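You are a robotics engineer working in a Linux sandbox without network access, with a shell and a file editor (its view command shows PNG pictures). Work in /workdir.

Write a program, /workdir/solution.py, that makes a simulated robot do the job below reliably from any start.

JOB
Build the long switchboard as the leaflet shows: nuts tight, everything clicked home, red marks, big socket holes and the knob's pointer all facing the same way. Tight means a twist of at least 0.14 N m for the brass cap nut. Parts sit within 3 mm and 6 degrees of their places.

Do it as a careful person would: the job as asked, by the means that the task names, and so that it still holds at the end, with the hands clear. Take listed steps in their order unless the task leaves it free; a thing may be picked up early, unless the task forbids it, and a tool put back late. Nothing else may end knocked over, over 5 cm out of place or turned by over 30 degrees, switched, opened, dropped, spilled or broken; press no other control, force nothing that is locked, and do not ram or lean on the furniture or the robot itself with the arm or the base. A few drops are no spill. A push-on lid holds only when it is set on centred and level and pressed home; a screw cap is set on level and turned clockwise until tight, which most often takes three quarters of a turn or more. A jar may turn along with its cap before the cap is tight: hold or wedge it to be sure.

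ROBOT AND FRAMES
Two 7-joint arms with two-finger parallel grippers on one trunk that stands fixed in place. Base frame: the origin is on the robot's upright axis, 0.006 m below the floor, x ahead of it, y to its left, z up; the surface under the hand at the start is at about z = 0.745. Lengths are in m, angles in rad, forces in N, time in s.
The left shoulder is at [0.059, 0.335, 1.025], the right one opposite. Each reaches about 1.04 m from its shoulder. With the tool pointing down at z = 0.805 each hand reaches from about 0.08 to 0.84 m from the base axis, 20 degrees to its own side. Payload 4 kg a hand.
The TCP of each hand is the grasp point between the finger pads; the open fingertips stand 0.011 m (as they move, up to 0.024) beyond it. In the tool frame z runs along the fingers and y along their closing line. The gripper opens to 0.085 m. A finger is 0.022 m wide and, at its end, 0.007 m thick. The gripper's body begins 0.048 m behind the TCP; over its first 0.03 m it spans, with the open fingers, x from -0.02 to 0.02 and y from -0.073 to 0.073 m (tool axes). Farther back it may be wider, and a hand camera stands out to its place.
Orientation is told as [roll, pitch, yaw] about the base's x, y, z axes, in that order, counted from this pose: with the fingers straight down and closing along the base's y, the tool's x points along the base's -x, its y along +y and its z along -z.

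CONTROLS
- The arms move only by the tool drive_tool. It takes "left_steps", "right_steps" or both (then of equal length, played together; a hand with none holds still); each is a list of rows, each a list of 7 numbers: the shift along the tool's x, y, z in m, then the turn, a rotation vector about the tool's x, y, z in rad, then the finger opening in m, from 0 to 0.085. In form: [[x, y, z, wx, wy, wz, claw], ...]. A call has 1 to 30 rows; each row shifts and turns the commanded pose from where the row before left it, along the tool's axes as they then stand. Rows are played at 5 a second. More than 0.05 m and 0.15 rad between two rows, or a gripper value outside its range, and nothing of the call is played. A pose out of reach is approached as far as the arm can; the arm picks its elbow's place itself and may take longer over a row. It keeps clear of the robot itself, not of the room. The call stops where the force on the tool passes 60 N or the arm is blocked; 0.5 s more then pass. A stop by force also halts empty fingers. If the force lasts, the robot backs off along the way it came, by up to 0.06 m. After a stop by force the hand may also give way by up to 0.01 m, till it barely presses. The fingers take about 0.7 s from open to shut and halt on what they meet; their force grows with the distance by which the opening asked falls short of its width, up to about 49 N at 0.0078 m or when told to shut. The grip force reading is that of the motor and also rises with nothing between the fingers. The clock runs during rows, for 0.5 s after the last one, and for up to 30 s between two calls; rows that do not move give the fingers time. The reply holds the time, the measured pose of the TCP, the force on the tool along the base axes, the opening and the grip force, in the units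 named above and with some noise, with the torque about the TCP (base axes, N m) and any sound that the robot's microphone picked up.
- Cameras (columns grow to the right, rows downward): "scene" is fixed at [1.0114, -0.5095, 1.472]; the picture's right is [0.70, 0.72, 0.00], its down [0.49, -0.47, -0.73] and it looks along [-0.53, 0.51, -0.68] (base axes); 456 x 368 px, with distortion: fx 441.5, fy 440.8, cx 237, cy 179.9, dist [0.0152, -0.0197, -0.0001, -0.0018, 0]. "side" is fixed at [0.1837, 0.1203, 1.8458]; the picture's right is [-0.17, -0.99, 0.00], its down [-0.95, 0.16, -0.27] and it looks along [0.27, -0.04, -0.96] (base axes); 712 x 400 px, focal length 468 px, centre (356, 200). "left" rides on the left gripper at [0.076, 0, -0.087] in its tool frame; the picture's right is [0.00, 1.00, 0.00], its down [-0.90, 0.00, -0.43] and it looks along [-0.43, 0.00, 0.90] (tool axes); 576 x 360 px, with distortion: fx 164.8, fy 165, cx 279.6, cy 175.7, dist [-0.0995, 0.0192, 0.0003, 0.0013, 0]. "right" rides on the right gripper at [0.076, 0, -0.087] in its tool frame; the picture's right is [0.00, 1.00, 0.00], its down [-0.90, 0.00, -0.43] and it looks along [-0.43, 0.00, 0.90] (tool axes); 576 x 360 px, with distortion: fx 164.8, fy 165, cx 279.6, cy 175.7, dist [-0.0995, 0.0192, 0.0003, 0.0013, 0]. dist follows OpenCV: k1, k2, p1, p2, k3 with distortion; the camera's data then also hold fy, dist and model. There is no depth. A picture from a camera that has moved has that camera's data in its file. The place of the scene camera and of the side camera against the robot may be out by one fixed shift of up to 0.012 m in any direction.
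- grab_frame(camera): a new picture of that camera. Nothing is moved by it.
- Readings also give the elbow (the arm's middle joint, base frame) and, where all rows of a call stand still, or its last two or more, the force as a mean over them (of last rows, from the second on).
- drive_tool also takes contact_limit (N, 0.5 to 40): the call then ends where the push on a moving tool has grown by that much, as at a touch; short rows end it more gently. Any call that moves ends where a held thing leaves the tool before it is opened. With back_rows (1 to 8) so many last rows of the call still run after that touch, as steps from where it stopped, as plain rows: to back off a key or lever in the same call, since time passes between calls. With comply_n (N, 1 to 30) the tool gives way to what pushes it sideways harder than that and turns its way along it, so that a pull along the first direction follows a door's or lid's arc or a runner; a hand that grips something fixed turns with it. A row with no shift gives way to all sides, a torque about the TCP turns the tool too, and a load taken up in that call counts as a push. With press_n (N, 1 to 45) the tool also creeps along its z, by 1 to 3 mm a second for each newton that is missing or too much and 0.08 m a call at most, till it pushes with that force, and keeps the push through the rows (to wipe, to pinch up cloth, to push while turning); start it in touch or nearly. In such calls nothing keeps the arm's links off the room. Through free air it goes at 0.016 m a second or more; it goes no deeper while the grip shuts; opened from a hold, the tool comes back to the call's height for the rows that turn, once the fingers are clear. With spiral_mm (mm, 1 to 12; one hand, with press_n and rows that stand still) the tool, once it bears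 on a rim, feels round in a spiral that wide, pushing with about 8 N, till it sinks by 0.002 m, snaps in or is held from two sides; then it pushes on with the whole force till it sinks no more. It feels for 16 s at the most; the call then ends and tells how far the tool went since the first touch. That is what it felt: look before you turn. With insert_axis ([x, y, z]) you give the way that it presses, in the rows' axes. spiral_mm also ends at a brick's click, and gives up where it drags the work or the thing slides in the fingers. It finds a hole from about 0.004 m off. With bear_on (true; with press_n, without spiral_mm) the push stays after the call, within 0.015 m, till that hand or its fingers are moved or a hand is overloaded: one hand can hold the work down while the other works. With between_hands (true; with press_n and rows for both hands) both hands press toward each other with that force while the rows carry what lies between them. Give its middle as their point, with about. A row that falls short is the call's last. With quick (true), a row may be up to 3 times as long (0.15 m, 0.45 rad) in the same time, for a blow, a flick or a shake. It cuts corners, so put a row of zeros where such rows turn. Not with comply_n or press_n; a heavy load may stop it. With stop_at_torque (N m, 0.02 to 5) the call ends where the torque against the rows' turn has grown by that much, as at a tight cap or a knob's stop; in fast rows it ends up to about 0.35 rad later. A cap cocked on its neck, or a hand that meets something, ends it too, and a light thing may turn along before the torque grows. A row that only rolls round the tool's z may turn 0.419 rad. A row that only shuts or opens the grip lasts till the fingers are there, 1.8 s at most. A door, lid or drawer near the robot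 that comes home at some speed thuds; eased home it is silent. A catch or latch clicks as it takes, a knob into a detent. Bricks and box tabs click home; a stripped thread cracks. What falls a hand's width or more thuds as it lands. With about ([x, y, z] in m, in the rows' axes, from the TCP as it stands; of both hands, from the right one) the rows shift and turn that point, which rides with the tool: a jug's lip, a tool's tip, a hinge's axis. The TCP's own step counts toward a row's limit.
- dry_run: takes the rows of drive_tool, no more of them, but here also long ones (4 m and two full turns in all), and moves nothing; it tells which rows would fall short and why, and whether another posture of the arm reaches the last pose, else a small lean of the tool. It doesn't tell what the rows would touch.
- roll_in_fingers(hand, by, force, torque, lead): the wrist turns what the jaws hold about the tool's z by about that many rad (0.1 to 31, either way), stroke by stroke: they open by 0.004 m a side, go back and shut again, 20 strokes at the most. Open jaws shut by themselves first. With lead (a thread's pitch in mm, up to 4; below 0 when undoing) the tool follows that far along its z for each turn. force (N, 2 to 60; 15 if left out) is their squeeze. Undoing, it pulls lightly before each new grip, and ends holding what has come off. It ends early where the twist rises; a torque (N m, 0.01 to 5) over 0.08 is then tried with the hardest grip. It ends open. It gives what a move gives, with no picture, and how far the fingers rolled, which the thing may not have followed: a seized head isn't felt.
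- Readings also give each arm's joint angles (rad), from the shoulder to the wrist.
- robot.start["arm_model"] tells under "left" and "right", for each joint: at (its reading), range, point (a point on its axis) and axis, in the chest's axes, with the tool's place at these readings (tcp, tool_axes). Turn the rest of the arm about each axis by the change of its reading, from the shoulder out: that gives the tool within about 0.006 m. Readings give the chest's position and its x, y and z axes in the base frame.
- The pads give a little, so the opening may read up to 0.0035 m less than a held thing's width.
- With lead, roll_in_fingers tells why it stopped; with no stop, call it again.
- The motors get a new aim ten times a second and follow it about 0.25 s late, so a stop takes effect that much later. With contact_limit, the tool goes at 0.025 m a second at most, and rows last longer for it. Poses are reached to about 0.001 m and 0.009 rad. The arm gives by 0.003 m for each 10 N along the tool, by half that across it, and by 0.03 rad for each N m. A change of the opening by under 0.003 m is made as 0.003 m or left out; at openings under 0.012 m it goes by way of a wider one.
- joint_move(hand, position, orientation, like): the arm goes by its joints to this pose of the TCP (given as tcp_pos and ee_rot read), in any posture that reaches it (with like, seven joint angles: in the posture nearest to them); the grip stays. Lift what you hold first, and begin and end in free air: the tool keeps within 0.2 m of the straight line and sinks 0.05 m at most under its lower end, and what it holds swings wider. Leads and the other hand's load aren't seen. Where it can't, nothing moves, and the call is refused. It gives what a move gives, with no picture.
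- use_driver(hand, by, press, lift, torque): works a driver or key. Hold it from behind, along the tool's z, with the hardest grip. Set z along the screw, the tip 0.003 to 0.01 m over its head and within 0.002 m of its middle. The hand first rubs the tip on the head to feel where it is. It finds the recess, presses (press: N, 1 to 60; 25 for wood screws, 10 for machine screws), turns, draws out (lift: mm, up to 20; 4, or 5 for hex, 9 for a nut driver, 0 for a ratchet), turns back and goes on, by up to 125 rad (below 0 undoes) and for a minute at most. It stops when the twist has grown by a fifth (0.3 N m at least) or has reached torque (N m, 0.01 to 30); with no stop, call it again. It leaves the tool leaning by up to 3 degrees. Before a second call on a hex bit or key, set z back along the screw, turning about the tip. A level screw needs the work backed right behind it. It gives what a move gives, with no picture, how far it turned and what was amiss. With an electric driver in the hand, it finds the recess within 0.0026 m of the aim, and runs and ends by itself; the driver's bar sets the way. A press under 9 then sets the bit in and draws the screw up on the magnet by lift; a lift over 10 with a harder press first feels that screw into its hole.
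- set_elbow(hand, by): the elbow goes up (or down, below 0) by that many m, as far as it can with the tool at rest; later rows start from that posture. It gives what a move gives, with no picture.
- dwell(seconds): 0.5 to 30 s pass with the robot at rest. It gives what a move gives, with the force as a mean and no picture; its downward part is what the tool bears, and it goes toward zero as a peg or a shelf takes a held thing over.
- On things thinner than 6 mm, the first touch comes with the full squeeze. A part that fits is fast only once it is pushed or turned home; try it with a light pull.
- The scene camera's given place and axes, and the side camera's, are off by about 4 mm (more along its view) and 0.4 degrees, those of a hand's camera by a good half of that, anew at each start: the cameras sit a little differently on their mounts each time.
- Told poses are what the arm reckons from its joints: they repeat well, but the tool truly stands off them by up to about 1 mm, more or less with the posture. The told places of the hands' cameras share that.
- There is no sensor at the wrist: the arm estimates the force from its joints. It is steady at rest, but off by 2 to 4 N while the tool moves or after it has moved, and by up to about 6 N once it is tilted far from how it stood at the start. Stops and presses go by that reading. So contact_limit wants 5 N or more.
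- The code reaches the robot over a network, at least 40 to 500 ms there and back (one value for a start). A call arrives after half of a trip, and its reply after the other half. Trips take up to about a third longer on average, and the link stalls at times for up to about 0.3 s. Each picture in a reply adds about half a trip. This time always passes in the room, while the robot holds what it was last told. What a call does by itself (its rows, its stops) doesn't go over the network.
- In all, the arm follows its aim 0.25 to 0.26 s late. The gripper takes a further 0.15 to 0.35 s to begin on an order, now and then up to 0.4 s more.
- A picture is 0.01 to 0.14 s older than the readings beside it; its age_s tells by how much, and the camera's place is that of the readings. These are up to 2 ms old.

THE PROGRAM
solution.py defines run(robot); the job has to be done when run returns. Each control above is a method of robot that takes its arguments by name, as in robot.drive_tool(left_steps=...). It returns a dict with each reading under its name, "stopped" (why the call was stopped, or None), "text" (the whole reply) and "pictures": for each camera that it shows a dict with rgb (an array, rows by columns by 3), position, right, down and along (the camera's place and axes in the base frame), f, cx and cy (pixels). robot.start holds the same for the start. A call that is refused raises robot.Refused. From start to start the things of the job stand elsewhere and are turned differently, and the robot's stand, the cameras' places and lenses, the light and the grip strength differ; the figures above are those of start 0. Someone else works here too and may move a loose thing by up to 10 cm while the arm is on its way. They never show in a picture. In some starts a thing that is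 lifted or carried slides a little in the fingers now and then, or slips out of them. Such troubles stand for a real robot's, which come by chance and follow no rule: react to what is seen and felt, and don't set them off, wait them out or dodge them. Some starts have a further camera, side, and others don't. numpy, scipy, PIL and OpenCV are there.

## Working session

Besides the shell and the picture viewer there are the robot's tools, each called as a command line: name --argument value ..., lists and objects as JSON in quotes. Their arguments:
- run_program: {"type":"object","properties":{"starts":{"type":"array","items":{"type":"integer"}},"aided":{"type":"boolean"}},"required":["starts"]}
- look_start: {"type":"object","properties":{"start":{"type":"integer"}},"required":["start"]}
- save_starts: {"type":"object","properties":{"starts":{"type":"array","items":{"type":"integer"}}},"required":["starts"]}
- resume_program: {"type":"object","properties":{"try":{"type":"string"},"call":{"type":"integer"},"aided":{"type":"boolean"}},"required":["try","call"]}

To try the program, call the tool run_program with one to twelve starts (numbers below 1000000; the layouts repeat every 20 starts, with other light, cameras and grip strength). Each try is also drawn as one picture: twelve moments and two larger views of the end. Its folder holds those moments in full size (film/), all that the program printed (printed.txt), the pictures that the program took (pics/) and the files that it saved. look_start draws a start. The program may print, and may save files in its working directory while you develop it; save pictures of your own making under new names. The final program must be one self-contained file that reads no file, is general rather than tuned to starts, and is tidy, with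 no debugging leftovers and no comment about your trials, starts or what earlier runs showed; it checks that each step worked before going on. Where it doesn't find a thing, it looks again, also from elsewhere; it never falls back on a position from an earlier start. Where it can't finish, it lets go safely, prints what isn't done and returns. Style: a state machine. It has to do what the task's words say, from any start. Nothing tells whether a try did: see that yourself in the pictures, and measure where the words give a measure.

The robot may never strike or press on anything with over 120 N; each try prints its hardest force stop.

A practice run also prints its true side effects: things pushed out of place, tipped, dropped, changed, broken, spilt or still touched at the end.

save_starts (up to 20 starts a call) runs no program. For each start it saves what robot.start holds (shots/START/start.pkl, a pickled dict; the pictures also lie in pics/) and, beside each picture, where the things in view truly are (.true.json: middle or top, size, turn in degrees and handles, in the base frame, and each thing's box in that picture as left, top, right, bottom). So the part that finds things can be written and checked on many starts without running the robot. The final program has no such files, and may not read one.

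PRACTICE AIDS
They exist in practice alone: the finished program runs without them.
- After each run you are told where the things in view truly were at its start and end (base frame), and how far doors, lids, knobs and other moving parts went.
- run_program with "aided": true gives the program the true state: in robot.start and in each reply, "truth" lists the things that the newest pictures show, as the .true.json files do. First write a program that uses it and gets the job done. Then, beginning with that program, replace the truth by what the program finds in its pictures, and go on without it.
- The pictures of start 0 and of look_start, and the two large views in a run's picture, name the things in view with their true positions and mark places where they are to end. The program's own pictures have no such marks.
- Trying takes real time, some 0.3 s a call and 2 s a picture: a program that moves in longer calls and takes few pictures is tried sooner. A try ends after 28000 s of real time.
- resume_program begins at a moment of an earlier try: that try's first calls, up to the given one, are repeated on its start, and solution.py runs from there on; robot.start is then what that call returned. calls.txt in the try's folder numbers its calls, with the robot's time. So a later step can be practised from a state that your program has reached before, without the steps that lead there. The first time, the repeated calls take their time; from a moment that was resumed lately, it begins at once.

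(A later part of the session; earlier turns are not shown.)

```bash
cd /workdir && cat src/00_head.py src/20_arms.py src/30_board.py
```

```text
"""Builds the long switchboard with two arms and their hand cameras."""
import re
from contextlib import suppress
from dataclasses import dataclass, replace
from enum import Enum, auto
from functools import cached_property, lru_cache
from itertools import product

import cv2
import numpy as np
from scipy import ndimage
from scipy.optimize import linear_sum_assignment
from scipy.spatial.transform import Rotation

cv2.setNumThreads(1)

MM = 0.001
HANDS = ("left", "right")
X, Y, Z = np.eye(3)


# ---------------------------------------------------------------------------
# Geometry
# ---------------------------------------------------------------------------

def ramp(values, zero, one):
    return np.clip((values - zero) / (one - zero), 0, 1)


def turn(vector):
    """Rotation matrix (or matrices) of a rotation vector in rad."""
    return Rotation.from_rotvec(vector).as_matrix()


def spin(axis, degrees):
    """Rotation matrix about a unit axis."""
    return turn(np.asarray(axis) * np.radians(degrees))


def turn_vector(matrix):
    return Rotation.from_matrix(matrix).as_rotvec()


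def unit(vector):
    vector = np.asarray(vector)
    return vector / np.maximum(np.linalg.norm(vector, axis=-1, keepdims=True), 1e-12)


def degrees_between(a, b):
    return float(np.degrees(np.arccos(np.clip(unit(a) @ unit(b), -1, 1))))


class Pose:
    """A rigid placement: origin p and axes R (columns); on the left of @ it may also be a stack of them."""

    def __init__(self, p=(0, 0, 0), R=None):
        self.p = np.array(p, float)
        self.R = np.eye(3) if R is None else np.array(R, float)

    def __matmul__(self, other):
        return Pose(self.p + self.R @ other.p, self.R @ other.R)

    def __call__(self, points):
        return np.asarray(points) @ self.R.T + self.p

    @property
    def inverse(self):
        return Pose(-self.R.T @ self.p, self.R.T)

    @property
    def tilt(self):
        return degrees_between(self.R[:, 2], Z)

    def shifted(self, by):
        return Pose(self.p + by, self.R)

    def nudged(self, step):
        """Shifted by step[:3] and turned by step[3:6], both in the outer frame."""
        return Pose(self.p + step[:3], turn(step[3:6]) @ self.R)

    def gap(self, other):
        """Distance in m and angle in degrees to another pose."""
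        return (float(np.linalg.norm(self.p - other.p)),
                float(np.degrees(np.linalg.norm(turn_vector(self.R.T @ other.R)))))


def stacked(poses):
    return Pose([pose.p for pose in poses], [pose.R for pose in poses])


# ---------------------------------------------------------------------------
# The arms
# ---------------------------------------------------------------------------

TABLE_HEIGHT = 0.745
AIM_TOLERANCE = (1.5 * MM, 1.0)
WINDING_LIMIT = 2.7
ACROSS_LIMIT = 0.27
MOST_PRESS, GIVE_PER_NEWTON = 45, 0.58 * MM
FREE_LEFT, FREE_RIGHT = 0.8, 0.7
HAND_ROOM, ELBOW_ROOM = 0.12, 0.11
USUAL_POSTURE = [0.0, 0.35, 0.0, 1.75, 0.0, 1.05, 0.0]
LEFT_THE_TOOL = "left the tool"


class Setback(Exception):
    """A step did not work; the message says how."""


class Astray(Setback):
    """A part is not in the seat where it was left."""


def lean_of(R):
    """The level rotation vector that swings a tool from straight down to these axes."""
    axis = np.cross(-Z, R[..., 2])
    return unit(axis) * np.arctan2(np.linalg.norm(axis, axis=-1), -R[..., 2, 2])[..., None]


def heading_of(R):
    """The tool's turn about the upright once its lean is taken out."""
    return np.arctan2(-R[..., 1, 0] - R[..., 0, 1], R[..., 1, 1] - R[..., 0, 0])


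def wrapped(angle):
    return (angle + np.pi) % (2 * np.pi) - np.pi


def pointing_down(degrees, pitch=0.0):
    """Tool axes with this heading, pitched about the fingers' closing line."""
    return spin(Z, degrees) @ TOOL_DOWN @ spin(Y, pitch)


class Arm:
    """One arm: its readings, its camera and its moves."""

    def __init__(self, rig, name):
        self.rig, self.name = rig, name
        self.side = 1 if name == "left" else -1
        model = rig.readings["arm_model"][name]
        shoulder, elbow, wrist = np.array(model["point"])[1::2]
        self.shoulder = shoulder + rig.readings["chest position"]
        upper, fore, self.hand = np.linalg.norm(np.diff([shoulder, elbow, wrist, model["tcp"]], axis=0), axis=1)
        self.limbs = upper, fore
        folded = np.sqrt(upper ** 2 + fore ** 2 + 2 * upper * fore * np.cos(model["range"][3][1]))
        self.span = (folded + 0.02, upper + fore - 0.013)
        self.shunned = []
        self.camera = Camera(rig.readings["pictures"][name], self.pose)
        self.opening = WIDE_OPEN
        self.aim = self.pose

    def reading(self, key):
        return np.array(self.rig.readings[f"{self.name}_{key}"])

    @property
    def pose(self):
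        return Pose(self.reading("tcp_pos"), Rotation.from_euler("xyz", self.reading("ee_rot")).as_matrix() @ TOOL_DOWN)

    @property
    def width(self):
        return float(np.clip(self.reading("grip_width"), 0, WIDE_OPEN))

    @property
    def holding(self):
        return self.opening == 0 and self.width > 3 * MM

    def to_wrist(self, p, R):
        return p - self.hand * R[..., 2] - self.shoulder

    def room(self, points):
        """How far points lie short of the table's end on this arm's side, beyond which the room is not free."""
        return (FREE_LEFT if self.side > 0 else FREE_RIGHT) + self.side * self.rig.table.inverse(points)[..., 0]

    def hand_room(self, tools):
        return np.minimum(self.room(tools.p), self.room(tools.p - self.hand * tools.R[..., 2])) - HAND_ROOM

    def winding(self, p, R):
        """The heading at which the last joint stands mid-range, and how far this pose is from it."""
        reach = self.to_wrist(p, R)
        middle = np.arctan2(reach[..., 1], reach[..., 0]) + np.pi
        return middle, wrapped(heading_of(R) - middle)

    def strain(self, tools):
        """How awkward a pose, or each of a stack, is for this arm; infinite where it is out of reach."""
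        reach = self.to_wrist(tools.p, tools.R)
        distance = np.linalg.norm(reach, axis=-1)
        raised = np.linalg.norm(reach + 0.05 * Z, axis=-1)
        spare = np.minimum(np.minimum(distance, raised) - self.span[0], self.span[1] - np.maximum(distance, raised))
        wound = np.abs(self.winding(tools.p, tools.R)[1])
        across = -np.minimum(self.side * tools.p[..., 1], self.side * (reach + self.shoulder)[..., 1])
        elbow = sum(self.elbow_circle(tools)[:2])
        bend = np.sum(unit(np.cross(np.cross(Z, reach), self.shoulder + reach - elbow)) * tools.R[..., 2], -1)
        elbow_room = self.room(elbow) - 0.14 * ramp(bend, 0.25, 0.1)
        cost = ((np.arccos(np.clip(-tools.R[..., 2, 2], -1, 1)) / 0.45) ** 2 + 2 * ramp(spare, 0.04, 0)
                + 0.2 * wound + 5 * ramp(wound, 2, WINDING_LIMIT) + 3 * ramp(across, -0.2, ACROSS_LIMIT)
                + 6 * ramp(bend, 0.3, -0.2) + 6 * ramp(elbow_room, 0.2, ELBOW_ROOM))
        possible = ((spare > 0) & (wound < WINDING_LIMIT) & (across < ACROSS_LIMIT)
                    & (self.hand_room(tools) > 0) & (elbow_room > ELBOW_ROOM))
        for pose in self.shunned:
            possible &= (np.linalg.norm(tools.p - pose.p, axis=-1) > 0.05) | (np.sum(tools.R * pose.R, (-1, -2)) < 2.97)
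        return np.where(possible, cost, np.inf)

    def within_reach(self, tool):
        """A pose moved level until the arm reaches it, its upper arm leaning forward, and the hand is over the table."""
        reach, (upper, fore) = self.to_wrist(tool.p, tool.R), self.limbs
        level = np.linalg.norm(reach[:2])
        least = max((fore + 0.06) ** 2 - (upper - reach[2]) ** 2, 0.2 ** 2)
        limits = np.sqrt(np.maximum(np.add(self.span, [0.01, 0]) ** 2 - reach[2] ** 2, least))
        tool = tool.shifted(reach * [1, 1, 0] * (np.clip(level, *limits) / level - 1))
        return tool.shifted(self.rig.table.R[:, 0] * self.side * max(-self.hand_room(tool), 0))

    def path(self, start, stops, stride, swing):
        """Poses through these stops that turn the way round which the last joint allows."""
        middle, wound = self.winding(start.p, start.R)
        joint = -self.side * self.reading("joint angles")[6] if start is self.aim else wound
        here = np.r_[start.p, lean_of(start.R), middle + joint + wrapped(wound - joint)]
        for stop in stops:
            way = np.r_[stop.p, lean_of(stop.R), sum(self.winding(stop.p, stop.R))] - here
            count = int(max(np.linalg.norm(way[:3]) / stride, (np.linalg.norm(way[3:6]) + abs(way[6])) / swing)) + 1
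            for _ in range(count):
                here = here + way / count
                yield Pose(here[:3], turn(here[3:6]) @ turn(Z * here[6]) @ TOOL_DOWN)

    def rows(self, stops, stride=0.045, swing=0.14):
        poses = [self.aim, *self.path(self.aim, stops, stride, swing)]
        steps = [last.inverse @ pose for last, pose in zip(poses, poses[1:])]
        return [[*map(float, step.p), *map(float, turn_vector(step.R)), self.opening] for step in steps]

    def elbow_circle(self, tools):
        """The circle on which the elbow can swing in each pose: its middle, its upward and its outward radius."""
        reach, (upper, fore) = self.to_wrist(tools.p, tools.R), self.limbs
        distance = np.linalg.norm(reach, axis=-1, keepdims=True)
        along = (upper ** 2 - fore ** 2 + distance ** 2) / (2 * distance)
        leftward = unit(np.cross(Z, reach)) * np.sqrt(np.maximum(upper ** 2 - along ** 2, 1e-4))
        return self.shoulder + along * unit(reach), np.cross(unit(reach), leftward), self.side * leftward

    def swivel(self):
        middle, upward, outward = self.elbow_circle(self.pose)
        return np.arctan2(*np.array([outward, upward]) @ (self.reading("elbow") - middle))

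    def raise_elbow(self):
        """Bring the elbow back up where it has drifted far aside or toward the table's end."""
        if not -0.7 < self.swivel() < 0.12 + 0.58 * ramp(self.room(self.reading("elbow")), ELBOW_ROOM, 0.25):
            self.rig.call("set_elbow", hand=self.name, by=0.3)
            self.aim = self.pose

    def rise_clear(self):
        self.go(self.within_reach(self.pose.shifted(Z * max(TABLE_HEIGHT + 0.16 - self.pose.p[2], 0))), exact=False)

    def untangle(self):
        """Bring an arm whose shoulder or wrist has wound round and bends the wrong way back to its usual posture."""
        joints = self.reading("joint angles")
        if np.any((joints[[1, 5]] < 0) & (np.abs(joints[[2, 4]]) > 1.5)):
            place = [0.48, 0.28 * self.side, TABLE_HEIGHT + 0.25]
            self.rise_clear()
            self.go(self.within_reach(Pose(place, self.pose.R)), exact=False)
            with suppress(Setback):
                self.rig.call("joint_move", hand=self.name, position=place, orientation=[0, 0, np.pi], like=USUAL_POSTURE)
            self.aim = self.pose

    def stage_toward(self, goal):
        """The farthest pose on the way to a goal up to which the elbow stays clear, however it drifts."""
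        self.raise_elbow()
        if np.less(self.aim.gap(goal), (0.04, 10)).all():
            return goal
        poses = list(self.path(self.aim, [goal], 0.03, 0.13))[:-1] + [goal]
        shift, degrees = self.aim.gap(poses[0])
        drift = (2 * shift + np.radians(degrees) / 2) * np.arange(1, len(poses) + 1)
        swivels = self.swivel() + np.outer(np.linspace(-1, 1, 9), drift)[..., None]
        middle, upward, outward = self.elbow_circle(stacked(poses))
        elbows = middle + np.cos(swivels) * upward + np.sin(swivels) * outward
        clear = np.all((self.room(elbows) > ELBOW_ROOM) & (elbows[..., 2] > self.rig.table.p[2] + 0.15), 0)
        return poses[max(np.argmin(np.r_[clear[:28], False]) - 1, 0)]

    def first_out_of_reach(self, stops):
        """The first pose on the way through these stops that the robot says it would not reach, or None."""
        self.raise_elbow()
        for stride, swing in ((0.15, 0.5), (0.3, 1.0), (1.0, 2.0)):
            rows = self.rows(stops, stride, swing)
            if len(rows) <= 30:
                break
        try:
            answer = self.rig.robot.dry_run(**{f"{self.name}_steps": rows})["text"]
        except self.rig.robot.Refused:
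            return None
        short = re.search(r"fall short: row (\d+)", answer)
        return short and list(self.path(self.aim, stops, stride, swing))[int(short[1]) - 1]

    def rest(self, count):
        return [[0.0] * 6 + [self.opening]] * count

    def follow(self, rows):
        """Keep track of the commanded pose, which the next rows start from, with the readings as a check."""
        for row in rows:
            self.aim = self.aim @ Pose(row[:3], turn(row[3:6]))
        pose = self.pose
        astray = self.rig.readings["stopped"] or np.greater(pose.gap(self.aim), AIM_TOLERANCE).any()
        trust = 1.0 if astray else 0.3 if np.any(rows, 0)[:6].any() else 0.0
        self.aim = self.aim.nudged(trust * np.r_[pose.p - self.aim.p, turn_vector(pose.R @ self.aim.R.T)])

    def drive(self, rows, **options):
        return self.rig.drive({self: rows}, **options)

    def go(self, *stops, **options):
        for stop in stops:
            if np.greater(self.aim.gap(stop), (0.1 * MM, 0.1)).any():
                self.rig.go({self: stop}, **options)

    def feel(self, goal, stride=3 * MM, force=6.0):
        """Creep toward a pose; tells whether a touch stopped the tool."""
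        if self.drive(self.rows([goal], stride, 0.03), contact_limit=force)["stopped"]:
            return True
        self.aim = goal
        return False

    def press(self, force, way=-Z, **options):
        """Push one way and keep pushing; what exceeds the robot's own press is added by driving deeper."""
        self.drive(self.rest(5), press_n=min(force, MOST_PRESS), insert_axis=(unit(way) @ self.pose.R).tolist(), **options)
        if force > MOST_PRESS and not self.rig.readings["stopped"]:
            self.drive(self.rows([self.aim.shifted(way * (force - MOST_PRESS) * GIVE_PER_NEWTON)], MM) + self.rest(2))

    def ease(self, force, way=-Z):
        """Take back a push, which leaves the commanded pose beyond the tool unless a stop ended it."""
        if not self.rig.readings["stopped"]:
            self.drive(self.rows([self.aim.shifted(-way * force * GIVE_PER_NEWTON)], 0.008) + self.rest(1))
        self.aim = self.pose

    def grip(self, opening):
        if opening != self.opening:
            self.opening = float(opening)
            self.drive(self.rest(3))

    def look(self):
        picture = self.rig.robot.grab_frame(camera=self.name)["pictures"][self.name]
        return View(self.camera, picture, self.width)


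class Rig:
    """The robot with its two arms and its newest readings; the table's frame has its x along the table."""

    def __init__(self, robot):
        self.robot = robot
        self.readings = robot.start
        self.clicks = 0
        self.table = Pose([0.5, 0, TABLE_HEIGHT], spin(Z, -90))
        self.arms = [Arm(self, name) for name in HANDS]

    def call(self, control, **arguments):
        try:
            self.readings = getattr(self.robot, control)(**arguments)
        except self.robot.Refused as refusal:
            raise Setback(f"{control} was refused: {refusal}") from None
        self.clicks += "snap" in str(self.readings.get("heard"))
        return self.readings

    def drive(self, rows, **options):
        """Play rows for one arm or both, as many as one call takes."""
        count = min(max(map(len, rows.values())), 30)
        rows = {arm: (own + arm.rest(count))[:count] for arm, own in rows.items()}
        holding = any(arm.holding for arm in rows)
        self.call("drive_tool", **{f"{arm.name}_steps": own for arm, own in rows.items()}, **options)
        for arm in self.arms:
            arm.follow(rows.get(arm, arm.rest(1)))
        if holding and LEFT_THE_TOOL in str(self.readings["stopped"]):
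            raise Setback("it slipped out of the fingers")
        return self.readings

    def go(self, goals, quick=False, exact=True):
        """Move one arm or both through free air, stage by stage, and make sure that they got there."""
        pace, misses = dict(stride=0.08, swing=0.26) if quick else {}, 0
        while goals:
            stages = {arm: arm.stage_toward(goal) for arm, goal in goals.items()}
            rows = {arm: arm.rows([stage], **pace) + arm.rest(1) for arm, stage in stages.items()}
            stopped = self.drive(rows, quick=quick)["stopped"]
            if stopped and LEFT_THE_TOOL not in stopped:
                raise Setback(stopped)
            short = [arm for arm, stage in stages.items() if np.greater(arm.pose.gap(stage), AIM_TOLERANCE).any()]
            misses += bool(short)
            if misses == 4:
                short[0].shunned.append(goals[short[0]])
                raise Setback("a pose was out of reach")
            goals = {arm: goal for arm, goal in goals.items() if (exact if arm in short else stages[arm] is not goal)}


# ---------------------------------------------------------------------------
# The plate and the box: x runs to the robot's right, y away from it; sizes in mm before scaling
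# ---------------------------------------------------------------------------

PLATE_SIZE = (354, 76.6)
PLATE_THICKNESS = 3
STUD_X = 163
SLOTS = [("holder", -135), ("lamp", -112.5), ("switch", -90), ("switch", -67.5), ("socket", -33.75),
         ("switch", 0), ("switch", 22.5), ("socket", 56.25), ("switch", 90), ("fan", 123.75)]
CUTOUT_SIZE = dict(holder=(16.4, 32.4), lamp=(15, 21.8), switch=(12, 34.5), socket=(31.6, 34.6), fan=(36.5, 29.7))

PLATE_RIM = rectangle_outline(np.zeros(3), PLATE_SIZE, PLATE_THICKNESS, corner=8, pitch=4)
CUTOUTS = [rectangle_outline(X * x, CUTOUT_SIZE[kind], PLATE_THICKNESS, True, pitch=3) for kind, x in SLOTS]
STUD_HOLES = [circle_outline(X * STUD_X * side, 5.1, PLATE_THICKNESS, True) for side in (-1, 1)]
PLATE_EDGES = sum(CUTOUTS + STUD_HOLES, PLATE_RIM)

BOX_EDGES = rectangle_outline(np.zeros(3), (351, 73.6), 46, pitch=4) + rectangle_outline(
    np.zeros(3), (314.6, 58), 30, True, pitch=4)


def scaled(pose, scale):
    """A pose that also scales what it places."""
    return Pose(pose.p, pose.R * scale)


def spot_plate(view, height):
    """A rough pose of the plate from its blue patch, or None."""
    rgb = view.rgb.astype(np.float32)
    blue = (rgb[..., 2] > 1.7 * rgb[..., 0] + 8) & (rgb[..., 2] > 1.3 * rgb[..., 1]) & (view.clear > 0)
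    patches = cv2.findContours(cv2.morphologyEx(blue.astype(np.uint8), cv2.MORPH_CLOSE, np.ones((3, 3))),
                               cv2.RETR_EXTERNAL, cv2.CHAIN_APPROX_NONE)[0]
    for patch in sorted(patches, key=cv2.contourArea, reverse=True)[:4]:
        points = view.on_level(patch[:, 0], height)[:, :2].astype(np.float32)
        corners = cv2.boxPoints(cv2.minAreaRect(points))
        short, long = sorted(np.diff(corners[:3], axis=0), key=np.linalg.norm)
        if np.allclose(np.linalg.norm([long, short], axis=1) / MM / PLATE_SIZE, 1, atol=0.17):
            along = unit([*long, 0]) * -np.sign(long[1])
            return Pose([*corners.mean(0), height], np.column_stack([along, np.cross(Z, along), Z]))
    return None


def seeing(views, pose, outline, share=0.2):
    return [view for view in views if view.shows(view.project(pose(outline.points))).mean() > share]


def calibrate(views, plate, scale, outline, reaches):
    """Fit the plate's pose, the kit's scale and the cameras' seats on the hands to many views."""
    cameras = list(dict.fromkeys(view.camera for view in views))

    def place(view):
        first = 7 + 6 * cameras.index(view.camera)
        return lambda x: ((view.tool @ view.camera.mount.nudged(x[first:first + 6])).inverse
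                          @ scaled(plate.nudged(x), scale + x[6]))

    sights = [Sight(view, outline, BLUE, place(view)) for view in seeing(views, plate, outline)]
    fit = fit_outlines(sights, [0.01] * 3 + [0.001, 0.001, 0.02, 0.03] + ([0.003] * 3 + [0.005] * 3) * len(cameras),
                       reaches)
    for camera, step in zip(cameras, fit.unknowns[7:].reshape(-1, 6)):
        camera.mount = camera.mount.nudged(step)
    for view in views:
        vars(view).pop("clear", None)
    return plate.nudged(fit.unknowns), scale + fit.unknowns[6], fit


def refit(views, pose, scale, edges, spread, reaches=(4, 3, 2, 1.5)):
    """A pose fitted anew to pairs of an outline and its colour, with the fit's quality."""
    def place(view):
        to_camera = view.eye.inverse
        return lambda x: to_camera @ scaled(pose.nudged(x), scale)

    fit = fit_outlines([Sight(view, outline, colour, place(view)) for view in views for outline, colour in edges],
                       spread, reaches)
    return pose.nudged(fit.unknowns), fit
```

```bash
cd /workdir && cat src/55_grasps.py src/60_skills.py
```

```text
# ---------------------------------------------------------------------------
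# Choosing grasps and ways
# ---------------------------------------------------------------------------

MOST_LEAN, PITCH_STEP = 56, 7.5
SKEWS = (0, -12, 12, -24, 24)
HOVER = 0.025
PAD_SPOTS = np.array(list(product((0, -6, 6), (-3, 0, 2, 3.7, 6, 8.5))))
FINGER_GAPS = ((5 * MM, 0.0), (2.5 * MM, 3.0))

# How near the hand may come to things: (pads or rest of the hand, mm beside, mm above, cost of coming nearer)
MARGINS = [(0, 0, 0.5, np.inf), (1, 3, 1, np.inf), (0, 1, 1.5, 4), (0, 2, 2.2, 2), (0, 4, 2.8, 1), (1, 10, 7, 3)]

# For fitting a part: how far the tool may be pitched against it, and from how high (mm) it may slide into its seat
FITTING = dict(plate=(31, 0), nut=(0, 0), knob=(23, 1), carrier=(23, 2), **dict.fromkeys(CUTOUT_SIZE, (23, 6.5)))

# How many degrees short of standing upright, and of lying on its side, a part may be let go and still settle there
SETTLING = dict(switch=(6, 30), lamp=(8, 32), holder=(10, 30), socket=(22, 32), fan=(25, 25), knob=(30, 15),
                nut=(22, 15), carrier=(3, 15))


def backed_off(tool, by=HOVER):
    return tool.shifted(-by * tool.R[:, 2])


def equivalent_seats(seat, kind):
    return [seat @ Pose(R=spin(Z, degrees)) for degrees in range(0, 360, SYMMETRY.get(kind, 360))]


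@dataclass
class Grasp:
    """The tool's pose in a part's frame, the width held, and the opening before and after."""
    tool: Pose
    width: float
    opening: float
    cost: float


class Handle:
    """Two opposite faces of a part."""

    def __init__(self, shape, solids, axis, for_fitting):
        skin = np.vstack([solid.skin(1.0) for solid in solids])
        faces = [skin[(skin[:, 3:6] @ way > 0.999) & (skin[:, :3] @ way > np.max(skin[:, :3] @ way) - 0.5)]
                 for way in (axis, -axis)]
        first, second = (face[:, :3].mean(0) * shape.size for face in faces)
        self.axis, self.for_fitting = axis, for_fitting
        self.centre, self.width = (first + second) / 2, float((first - second) @ axis)
        self.faces = [((face[:, :3] * shape.size - self.centre) / MM, face[:, 7]) for face in faces]
        around = shape.cloud - self.centre
        self.in_the_way = around[np.abs(around @ axis) > self.width / 2 + 0.4 * MM][::3] / MM

    @lru_cache(None)
    def approaches(self, skew):
        """The tool's axes for every way to close on these faces, each with its holding costs."""
        ahead = X if self.axis[2] else -Z
        axes = [spin(self.axis, degrees) @ axes_along(ahead, side * self.axis) @ spin(X, skew)
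                for degrees in np.arange(0, 360, PITCH_STEP) for side in (1, -1)]
        return [(R, costs) for R in axes for costs in [self.holding_costs(R)] if costs.min() < np.inf]

    def holding_costs(self, R):
        """How poor the hold is with the fingertips at each of PAD_SPOTS."""
        offset, depth = PAD_SPOTS.T[..., None]
        hold = 1
        for points, areas in self.faces:
            x, _, z = (points @ R).T
            inside_pad = 5 - np.hypot(np.maximum(np.abs(x - offset) - 6, 0), np.maximum(z - depth + 5, 0))
            hold = np.minimum(hold, ramp(inside_pad, 0, 4) @ areas / min(0.6 * areas.sum(), 60))
        x, _, z = (self.in_the_way @ R).T
        possible = (hold > 0.15) & ~np.any((np.abs(x - offset) < 12.5) & (z < depth + 1), 1)
        costs = -7 * np.log(np.maximum(hold, 0.1)) + np.abs(PAD_SPOTS - [0, 3.7]) @ [0.12, 0.1]
        return np.where(possible, costs, np.inf)

    def grazing_costs(self, R, ups, floors):
        """How near the hand comes to level ground, for each of PAD_SPOTS and each way up of the part."""
        up = ups @ R
        tools = (ups @ self.centre - floors - up[:, 2] * fingertip(self.width)) / MM + PAD_SPOTS @ up[:, ::2].T
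        lows = [tools + np.min(cloud @ up.T, 0) / MM for cloud in hand_clouds(self.width, self.width)]
        return sum(np.where(lows[piece] < above, penalty, 0) for piece, _, above, penalty in MARGINS)

    def grasps(self, R):
        """The grasps with these tool axes; where they meet the faces askew, the fingers open wider."""
        skew = abs(R[:, 2] @ self.axis)
        return [Grasp(Pose(self.centre + R @ [offset, 0, depth] * MM - R[:, 2] * fingertip(self.width), R),
                      self.width, min(self.width + 2 * gap + 0.04 * round(skew, 2), WIDE_OPEN), cost + extra + 30 * skew)
                for (offset, depth), cost in zip(PAD_SPOTS, self.holding_costs(R)) if cost < np.inf
                for gap, extra in FINGER_GAPS]


class Terrain:
    """The heights of everything that a hand must keep clear of."""

    def __init__(self, bench, height):
        self.bench = bench
        self.widened = {beside: cv2.dilate(height, round_window(2 * beside + 1)) for _, beside, _, _ in MARGINS}

    def headroom(self, points, beside):
        """By how many mm all these points lie above whatever is within so many mm beside them."""
        points = self.bench.local(points)
        return float(np.min(points[..., 2] - self.widened[beside][cells_under(points)]))

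    def crowding(self, tool, grasp, margins=MARGINS):
        """The cost of the hand's nearness to things in a grasp and on its way in."""
        clouds, cost = [tool(cloud) for cloud in hand_clouds(grasp.width, grasp.opening)], 0
        for back, (piece, beside, above, penalty) in product((0, HOVER / 2), margins):
            if self.headroom(clouds[piece] - back * tool.R[:, 2], beside) < above:
                cost += penalty / (2 if back else 1)
                if cost == np.inf:
                    break
        return cost

    def lift_needed(self, tool, cloud):
        """How far a pose must be raised for these points of the hand and its load to travel safely."""
        return max(0.0, (16 - self.headroom(tool(cloud), 10)) * MM)

    def route(self, arm, goal, cloud):
        """Stops that lead up, across at the lowest safe height, and down to a goal."""
        level = [Pose([*pose.p[:2], max(arm.aim.p[2], goal.p[2])], pose.R) for pose in (arm.aim, goal)]
        lift = max(self.lift_needed(pose, cloud) for pose in arm.path(level[0], level, 0.015, 0.15))
        return [arm.within_reach(pose.shifted(Z * lift)) for pose in level] + [goal]

    def free_spots(self):
        """Places on the bare board with room to set a part down, each with a cost for its tightness."""
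        room = cv2.distanceTransform(np.uint8(self.widened[0] == BOARD_TOP), cv2.DIST_L2, 5)
        spots = np.array([(x, y, BOARD_TOP) for x in range(-360, 361, 60) for y in (-155, -125, -95)])
        return [(self.bench.world(spot), 3 * ramp(free, 60, 30)) for spot, free in zip(spots, room[cells_under(spots)]) if free > 30]


@dataclass
class Plan:
    """One pick and place: straight into the part's seat, or to a spot where it can be taken better."""
    arm: Arm
    part: Part
    grasp: Grasp
    goal: Pose
    fits: bool
    cost: float

    @property
    def pick(self):
        return self.part.pose @ self.grasp.tool

    @property
    def place(self):
        return self.goal @ self.grasp.tool


class Planner:
    """Finds the cheapest next move of a part toward its seat; fee is the cost of setting it down on the way."""

    def __init__(self, arms, terrain, part, seat, fee):
        self.arms, self.terrain, self.part, self.fee = arms, terrain, part, fee
        self.seats = equivalent_seats(seat, part.kind)
        self.most_pitch, self.slide = FITTING[part.kind]

    def best(self):
        plan = self.search(self.sketches([], [0]), None)
        if self.part.kind in RESTS and (plan is None or plan.cost > self.fee):
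            spots = self.terrain.free_spots()
            plan = self.search(self.sketches(spots, [0]), plan) or self.search(self.sketches(spots, SKEWS), None)
        return plan

    def fitting_cost(self, handle, R):
        pitch = degrees_between(R[:, 2], -Z)
        square = handle.for_fitting and abs(R[:, 2] @ handle.axis) < 0.01
        return (pitch / 12) ** 2 if square and pitch < self.most_pitch + 0.1 else np.inf

    def releases(self):
        """Attitudes to let go in: upright, nearly so, on its side, nearly so, and as it lies now."""
        shape, up = self.part.shape, self.part.pose.R[2]
        hinges = [handle.axis for handle in shape.handles if handle.for_fitting] if shape.kind in ROUND else [Y]
        hinge = min(hinges, key=lambda axis: abs(up @ axis))
        hinge = hinge if np.cross(up, Z) @ hinge > 0 else -hinge
        lying, (to_stand, to_lie) = RESTS[shape.kind][1], SETTLING[shape.kind]
        tilts = [0, to_stand] * int(up[2] < 0.85) + [lying, lying + to_lie] * int(up[2] < -0.2)
        as_it_lies = self.terrain.bench.box.R.T @ self.part.pose.R if tilts else np.eye(3)
        return np.array([spin(hinge, tilt) for tilt in tilts] + [as_it_lies])

    def stopovers(self, releases, spots):
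        shape = self.part.shape
        for release, degrees, (spot, _) in product(releases, range(0, 360, 30), spots):
            R = self.terrain.bench.box.R @ spin(Z, degrees) @ release
            yield Pose(spot - R @ shape.centre * [1, 1, 0] - Z * np.min(shape.corners @ R[2]), R)

    def sketches(self, spots, skews):
        """Ways to hold the part and places to take it, with a rough cost of all the moves that it then needs."""
        releases = self.releases() if spots else np.zeros((0, 3, 3))
        goals = self.seats + list(self.stopovers(releases, spots))
        poses, ups = stacked([self.part.pose] + goals), releases[:, 2]
        floors, holds, tables = np.min(self.part.shape.corners @ ups.T, 0), [], []
        for handle, skew in product(self.part.shape.handles, skews):
            for R, holding in handle.approaches(skew):
                fitting = self.fitting_cost(handle, R)
                if spots or fitting < np.inf:
                    tools = poses @ Pose(handle.centre - R[:, 2] * 0.017, R)
                    leaning = np.where(-tools.R[:, 2, 2] < np.cos(np.radians(MOST_LEAN)), np.inf, 0)
                    grazing = handle.grazing_costs(R, ups, floors)
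                    holds += [(arm, handle, R) for arm in self.arms]
                    tables += [(np.float32(arm.strain(tools) + leaning), [fitting], holding, grazing) for arm in self.arms]
        strains, fitting, holding, grazing = map(np.array, zip(*tables))
        picking, seating, passing = np.split(strains, [1, 1 + len(self.seats)], 1)
        seating += fitting
        if spots:
            passing += self.outlook(passing.reshape(len(holds), len(ups), -1, len(spots)), seating.min(1),
                                    holding, grazing, [tightness for _, tightness in spots]).ravel()
        costs = picking + np.hstack([seating + (0 if self.part.pose.tilt < 35 else np.inf), passing])
        return sorted([(costs[row, column], *holds[row], goals[column], column < len(self.seats))
                       for row in np.flatnonzero(costs.min(1) < np.inf) for column in np.argsort(costs[row])[:40].tolist()],
                      key=lambda sketch: sketch[0])

    def outlook(self, strains, seating, holding, grazing, tightness):
        """The cost of stopping over in each attitude, turn and spot, with the up to three moves that follow."""
        nearly = np.arange(grazing.shape[2]) % 2
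        carrying = holding + seating[:, None]
        for _ in range(3):
            onward = np.min(strains + np.min(grazing + carrying[..., None], 1)[..., None, None], 0)
            costs = onward[np.arange(len(nearly)) - nearly] + 2 * nearly[:, None, None] + tightness + self.fee
            placing = np.min(strains + costs, (2, 3))
            carrying = np.minimum(carrying, holding + np.min(grazing + placing[:, None], 2))
        return costs

    def search(self, sketches, best):
        """The cheapest plan once the hold and the room for the hand are counted in."""
        bound, known = best.cost if best else np.inf, {}
        for rough_cost, arm, handle, R, goal, fits in sketches:
            if rough_cost >= bound:
                break
            key = (handle, R.tobytes())
            if key not in known:
                known[key] = [(grasp.cost + self.terrain.crowding(self.part.pose @ grasp.tool, grasp), grasp)
                              for grasp in handle.grasps(R) if rough_cost + grasp.cost < bound]
            for cost, grasp in known[key]:
                if rough_cost + cost < bound:
                    place = (goal @ grasp.tool).shifted(Z * self.slide * MM * fits)
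                    cost += rough_cost + self.terrain.crowding(place, grasp, MARGINS[:2] if fits else MARGINS)
                    if cost < bound:
                        best, bound = Plan(arm, self.part, grasp, goal, fits, cost), cost - 0.3
        return best


# ---------------------------------------------------------------------------
# What one arm can do
# ---------------------------------------------------------------------------

SHUT, ON_FLANGE_ENDS, BESIDE_CUTOUTS, BESIDE_FLANGES = 0.0, 0.036, 0.05, 0.061
SURELY_ENTERED, LOOSELY_SEATED = 4.5 * MM, 8.5 * MM
NUT_TORQUE, NUT_PITCH = 0.28, 0.8

# A held part that stays so many mm above its seat has landed on the rim
ON_THE_RIM = dict(plate=9, nut=8, knob=8, carrier=9, switch=9.5, socket=9.5, holder=12, lamp=12, fan=12)

# Where a part lies in the tool frame in the three pictures that fix its pose
PART_IN_VIEWS = np.array([[0.1, 0.09, 0.055], [0.1, -0.09, 0.055], [-0.015, 0, 0.055]])


def parking_pose(arm):
    return arm.within_reach(Pose([0.4, 0.52 * arm.side, TABLE_HEIGHT + 0.22], pointing_down(180)))


def camera_over(arm, frame, point, heading, roll=0):
    """The reachable tool pose that brings the camera nearest to a point of the plate's or the box's frame."""
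    R = frame.R @ pointing_down(heading + 90) @ spin(X, roll)
    return arm.within_reach(Pose(frame(point) - R @ CAMERA_ON_TOOL, R))


def viewpoints(arm, terrain, point, heading):
    """Poses near a heading from which the arm sees a point from three sides; they lean where it is far or very near."""
    hinge, cloud = unit(np.cross(point - arm.shoulder, Z)), np.vstack(hand_clouds(WIDE_OPEN, WIDE_OPEN))
    choices = []
    for turned, lean in product(range(-90, 91, 30), range(-30, 31, 10)):
        R = spin(hinge, lean) @ pointing_down(heading + turned)
        ideal = [Pose(point - R @ offset, R) for offset in PART_IN_VIEWS]
        tools = [arm.within_reach(tool.shifted(Z * terrain.lift_needed(tool, cloud))) for tool in ideal]
        astray = sum(tool.gap(other)[0] for tool, other in zip(tools, ideal))
        wound = max(abs(arm.winding(tool.p, R)[1]) for tool in tools)
        choices.append((astray / 0.015 + abs(turned) / 30 + abs(lean) / 8 + 30 * ramp(wound, 2, 3), tools))
    return min(choices, key=lambda choice: choice[0])[1]


def fingertips_on(point, R, opening):
    """The pose with these axes in which the lowest part of the fingertips is around a point."""
    pads = hand_clouds(opening, opening)[0] @ R.T
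    lowest = pads[pads[:, 2] < pads[:, 2].min() + 0.5 * MM].mean(0)
    return Pose(point - lowest + R[:, 1] * (lowest @ R[:, 1]), R)


def touching_axes(arm, spot):
    """The easiest tool axes for touching a spot of the plate with the fingers spread across it."""
    pitches = np.arange(-30, 31, 5)
    axes = np.array([spot.R @ pointing_down(heading, pitch) for heading in (0, 180) for pitch in pitches])
    costs = arm.strain(Pose(spot.p - 0.02 * axes[..., 2], axes)) + np.abs(np.tile(pitches, 2)) / 3
    return axes[np.argmin(costs - axes[..., 0] @ arm.aim.R[:, 0])]


def centring_axes(arm, spot):
    """Tool axes for pressing on something round without spinning it.

    The tips bear with their corners, and the two corners lie along the arm's outward thrust.
    """
    axes = np.array([pointing_down(heading, pitch) for heading in range(0, 360, 10) for pitch in (-25, -12, 12, 25)])
    outward = unit((spot.p - arm.shoulder) * [1, 1, 0])
    return axes[np.argmin(arm.strain(Pose(spot.p - 0.02 * axes[..., 2], axes)) + 8 * np.abs(axes[..., 0] @ outward))]


def touch(arm, spot, opening, axes=touching_axes, above=0.014, below=0.004):
    """Feel down with the fingertips; tells how far above the spot they meet something."""
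    level = fingertips_on(spot.p, axes(arm, spot), opening)
    arm.grip(opening)
    arm.go(level.shifted(Z * above))
    if not arm.feel(level.shifted(-Z * (below + 6 * GIVE_PER_NEWTON))):
        raise Astray("the fingertips met nothing")
    return arm.pose.p[2] - level.p[2]


def rise(arm, by=0.015):
    arm.go(arm.aim.shifted(Z * by))


def height_over_seat(arm, seat, plate, opening):
    """How far a part stands above its seat, felt against the plate beside it."""
    part = touch(arm, seat, opening)
    rise(arm)
    beside = touch(arm, seat.shifted(-Z * plate.inverse(seat.p)[2]), BESIDE_FLANGES)
    rise(arm, 0.045)
    return part - beside


def take(arm, plan):
    """Close on the part from the hovering pose and ease it off its bed; gives its pose in the tool frame."""
    grasp = plan.grasp
    swing = fingertip(grasp.width) - fingertip(grasp.opening)
    deepest = backed_off(plan.pick, -swing - 1.5 * MM)
    arm.feel(deepest)
    short = max((deepest.p - arm.pose.p) @ deepest.R[:, 2], 0)
    trouble = short > 5.5 * MM and "the fingers met something on their way in"
    if not trouble:
        arm.go(backed_off(deepest, short + swing + 0.3 * MM), exact=False)
        arm.grip(SHUT)
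        if abs(arm.width - grasp.width) > 3 * MM + max(grasp.opening - grasp.width - 10 * MM, 0):
            trouble = f"the fingers closed to {arm.width / MM:.0f} mm instead of {grasp.width / MM:.0f} mm"
        elif arm.feel(arm.aim.shifted(Z * 0.015), 5 * MM, 10.0):
            trouble = "the part did not come free"
    if trouble:
        arm.grip(grasp.opening)
        arm.shunned.append(plan.pick)
        raise Setback(trouble)
    return grasp.tool.inverse.shifted(Z * (short - MM))


def let_go(arm, tool, opening):
    """Open the fingers and draw back, first centring them over a pose so that neither drags the part along."""
    arm.grip(opening)
    centred = tool.shifted(Z * (arm.pose.p[2] - tool.p[2]))
    if np.greater(arm.pose.gap(centred), AIM_TOLERANCE).any():
        arm.go(centred, exact=False)
    arm.go(backed_off(arm.aim), exact=False)


def put_down(arm, tool, opening):
    """Lower the held part from just above a pose until it bears, and let go."""
    arm.feel(tool.shifted(-Z * 2 * MM))
    let_go(arm, tool, opening)


def slide_in(arm, tool, on_the_rim):
    """Lower the held part into its seat, feeling round for the way in where it lands on the rim."""
    arm.feel(tool.shifted(Z * MM))
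    for width, height in ((3, SURELY_ENTERED), (4, on_the_rim), (6, on_the_rim)):
        if arm.pose.p[2] - tool.p[2] > height:
            arm.press(9, spiral_mm=width)
            arm.ease(9)
    if arm.pose.p[2] - tool.p[2] > on_the_rim:
        raise Setback("it did not enter its seat")


def press_home(arm, seat, opening, axes, slant):
    """Press a part that sits loosely in its seat with the fingertips; tells whether it clicked.

    The arm thrusts outward as it yields, so the push is slanted toward the shoulder.
    """
    if not -2.5 * MM < touch(arm, seat, opening, axes) < LOOSELY_SEATED:
        raise Astray("it is not in its seat")
    way, clicks = -Z - slant * unit((seat.p - arm.shoulder) * [1, 1, 0]), arm.rig.clicks
    for force in (25, 35, 45, 52):
        arm.press(force, way)
        if arm.rig.clicks > clicks:
            break
    arm.ease(force, way)
    rise(arm)
    return arm.rig.clicks > clicks


def screw_tight(arm, seat, plate, width):
    """Roll a nut that sits on its stud down until it is tight."""
    if not -2 * MM < touch(arm, seat, SHUT) < LOOSELY_SEATED:
        raise Astray("it is not on its stud")
    rise(arm, 0.005)
    for _ in range(6):
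        arm.grip(width + 0.012)
        upright = pointing_down(np.degrees(heading_of(arm.pose.R)))
        arm.go(fingertips_on(seat.p - Z * 7.5 * MM, upright, width))
        reply = arm.rig.call("roll_in_fingers", hand=arm.name, by=20.0, force=15.0, torque=NUT_TORQUE, lead=NUT_PITCH)
        arm.aim, arm.opening = arm.pose, arm.width
        if "shut on nothing" in str(reply["stopped"]):
            raise Astray("it fell off its stud")
        if "rose to the torque" in str(reply["stopped"]):
            break
    else:
        raise Setback("it did not get tight")
    arm.grip(width + 0.012)
    rise(arm, 0.025)
    if height_over_seat(arm, seat, plate, SHUT) > 1.5 * MM:
        raise Setback("it jammed before it was down")
```

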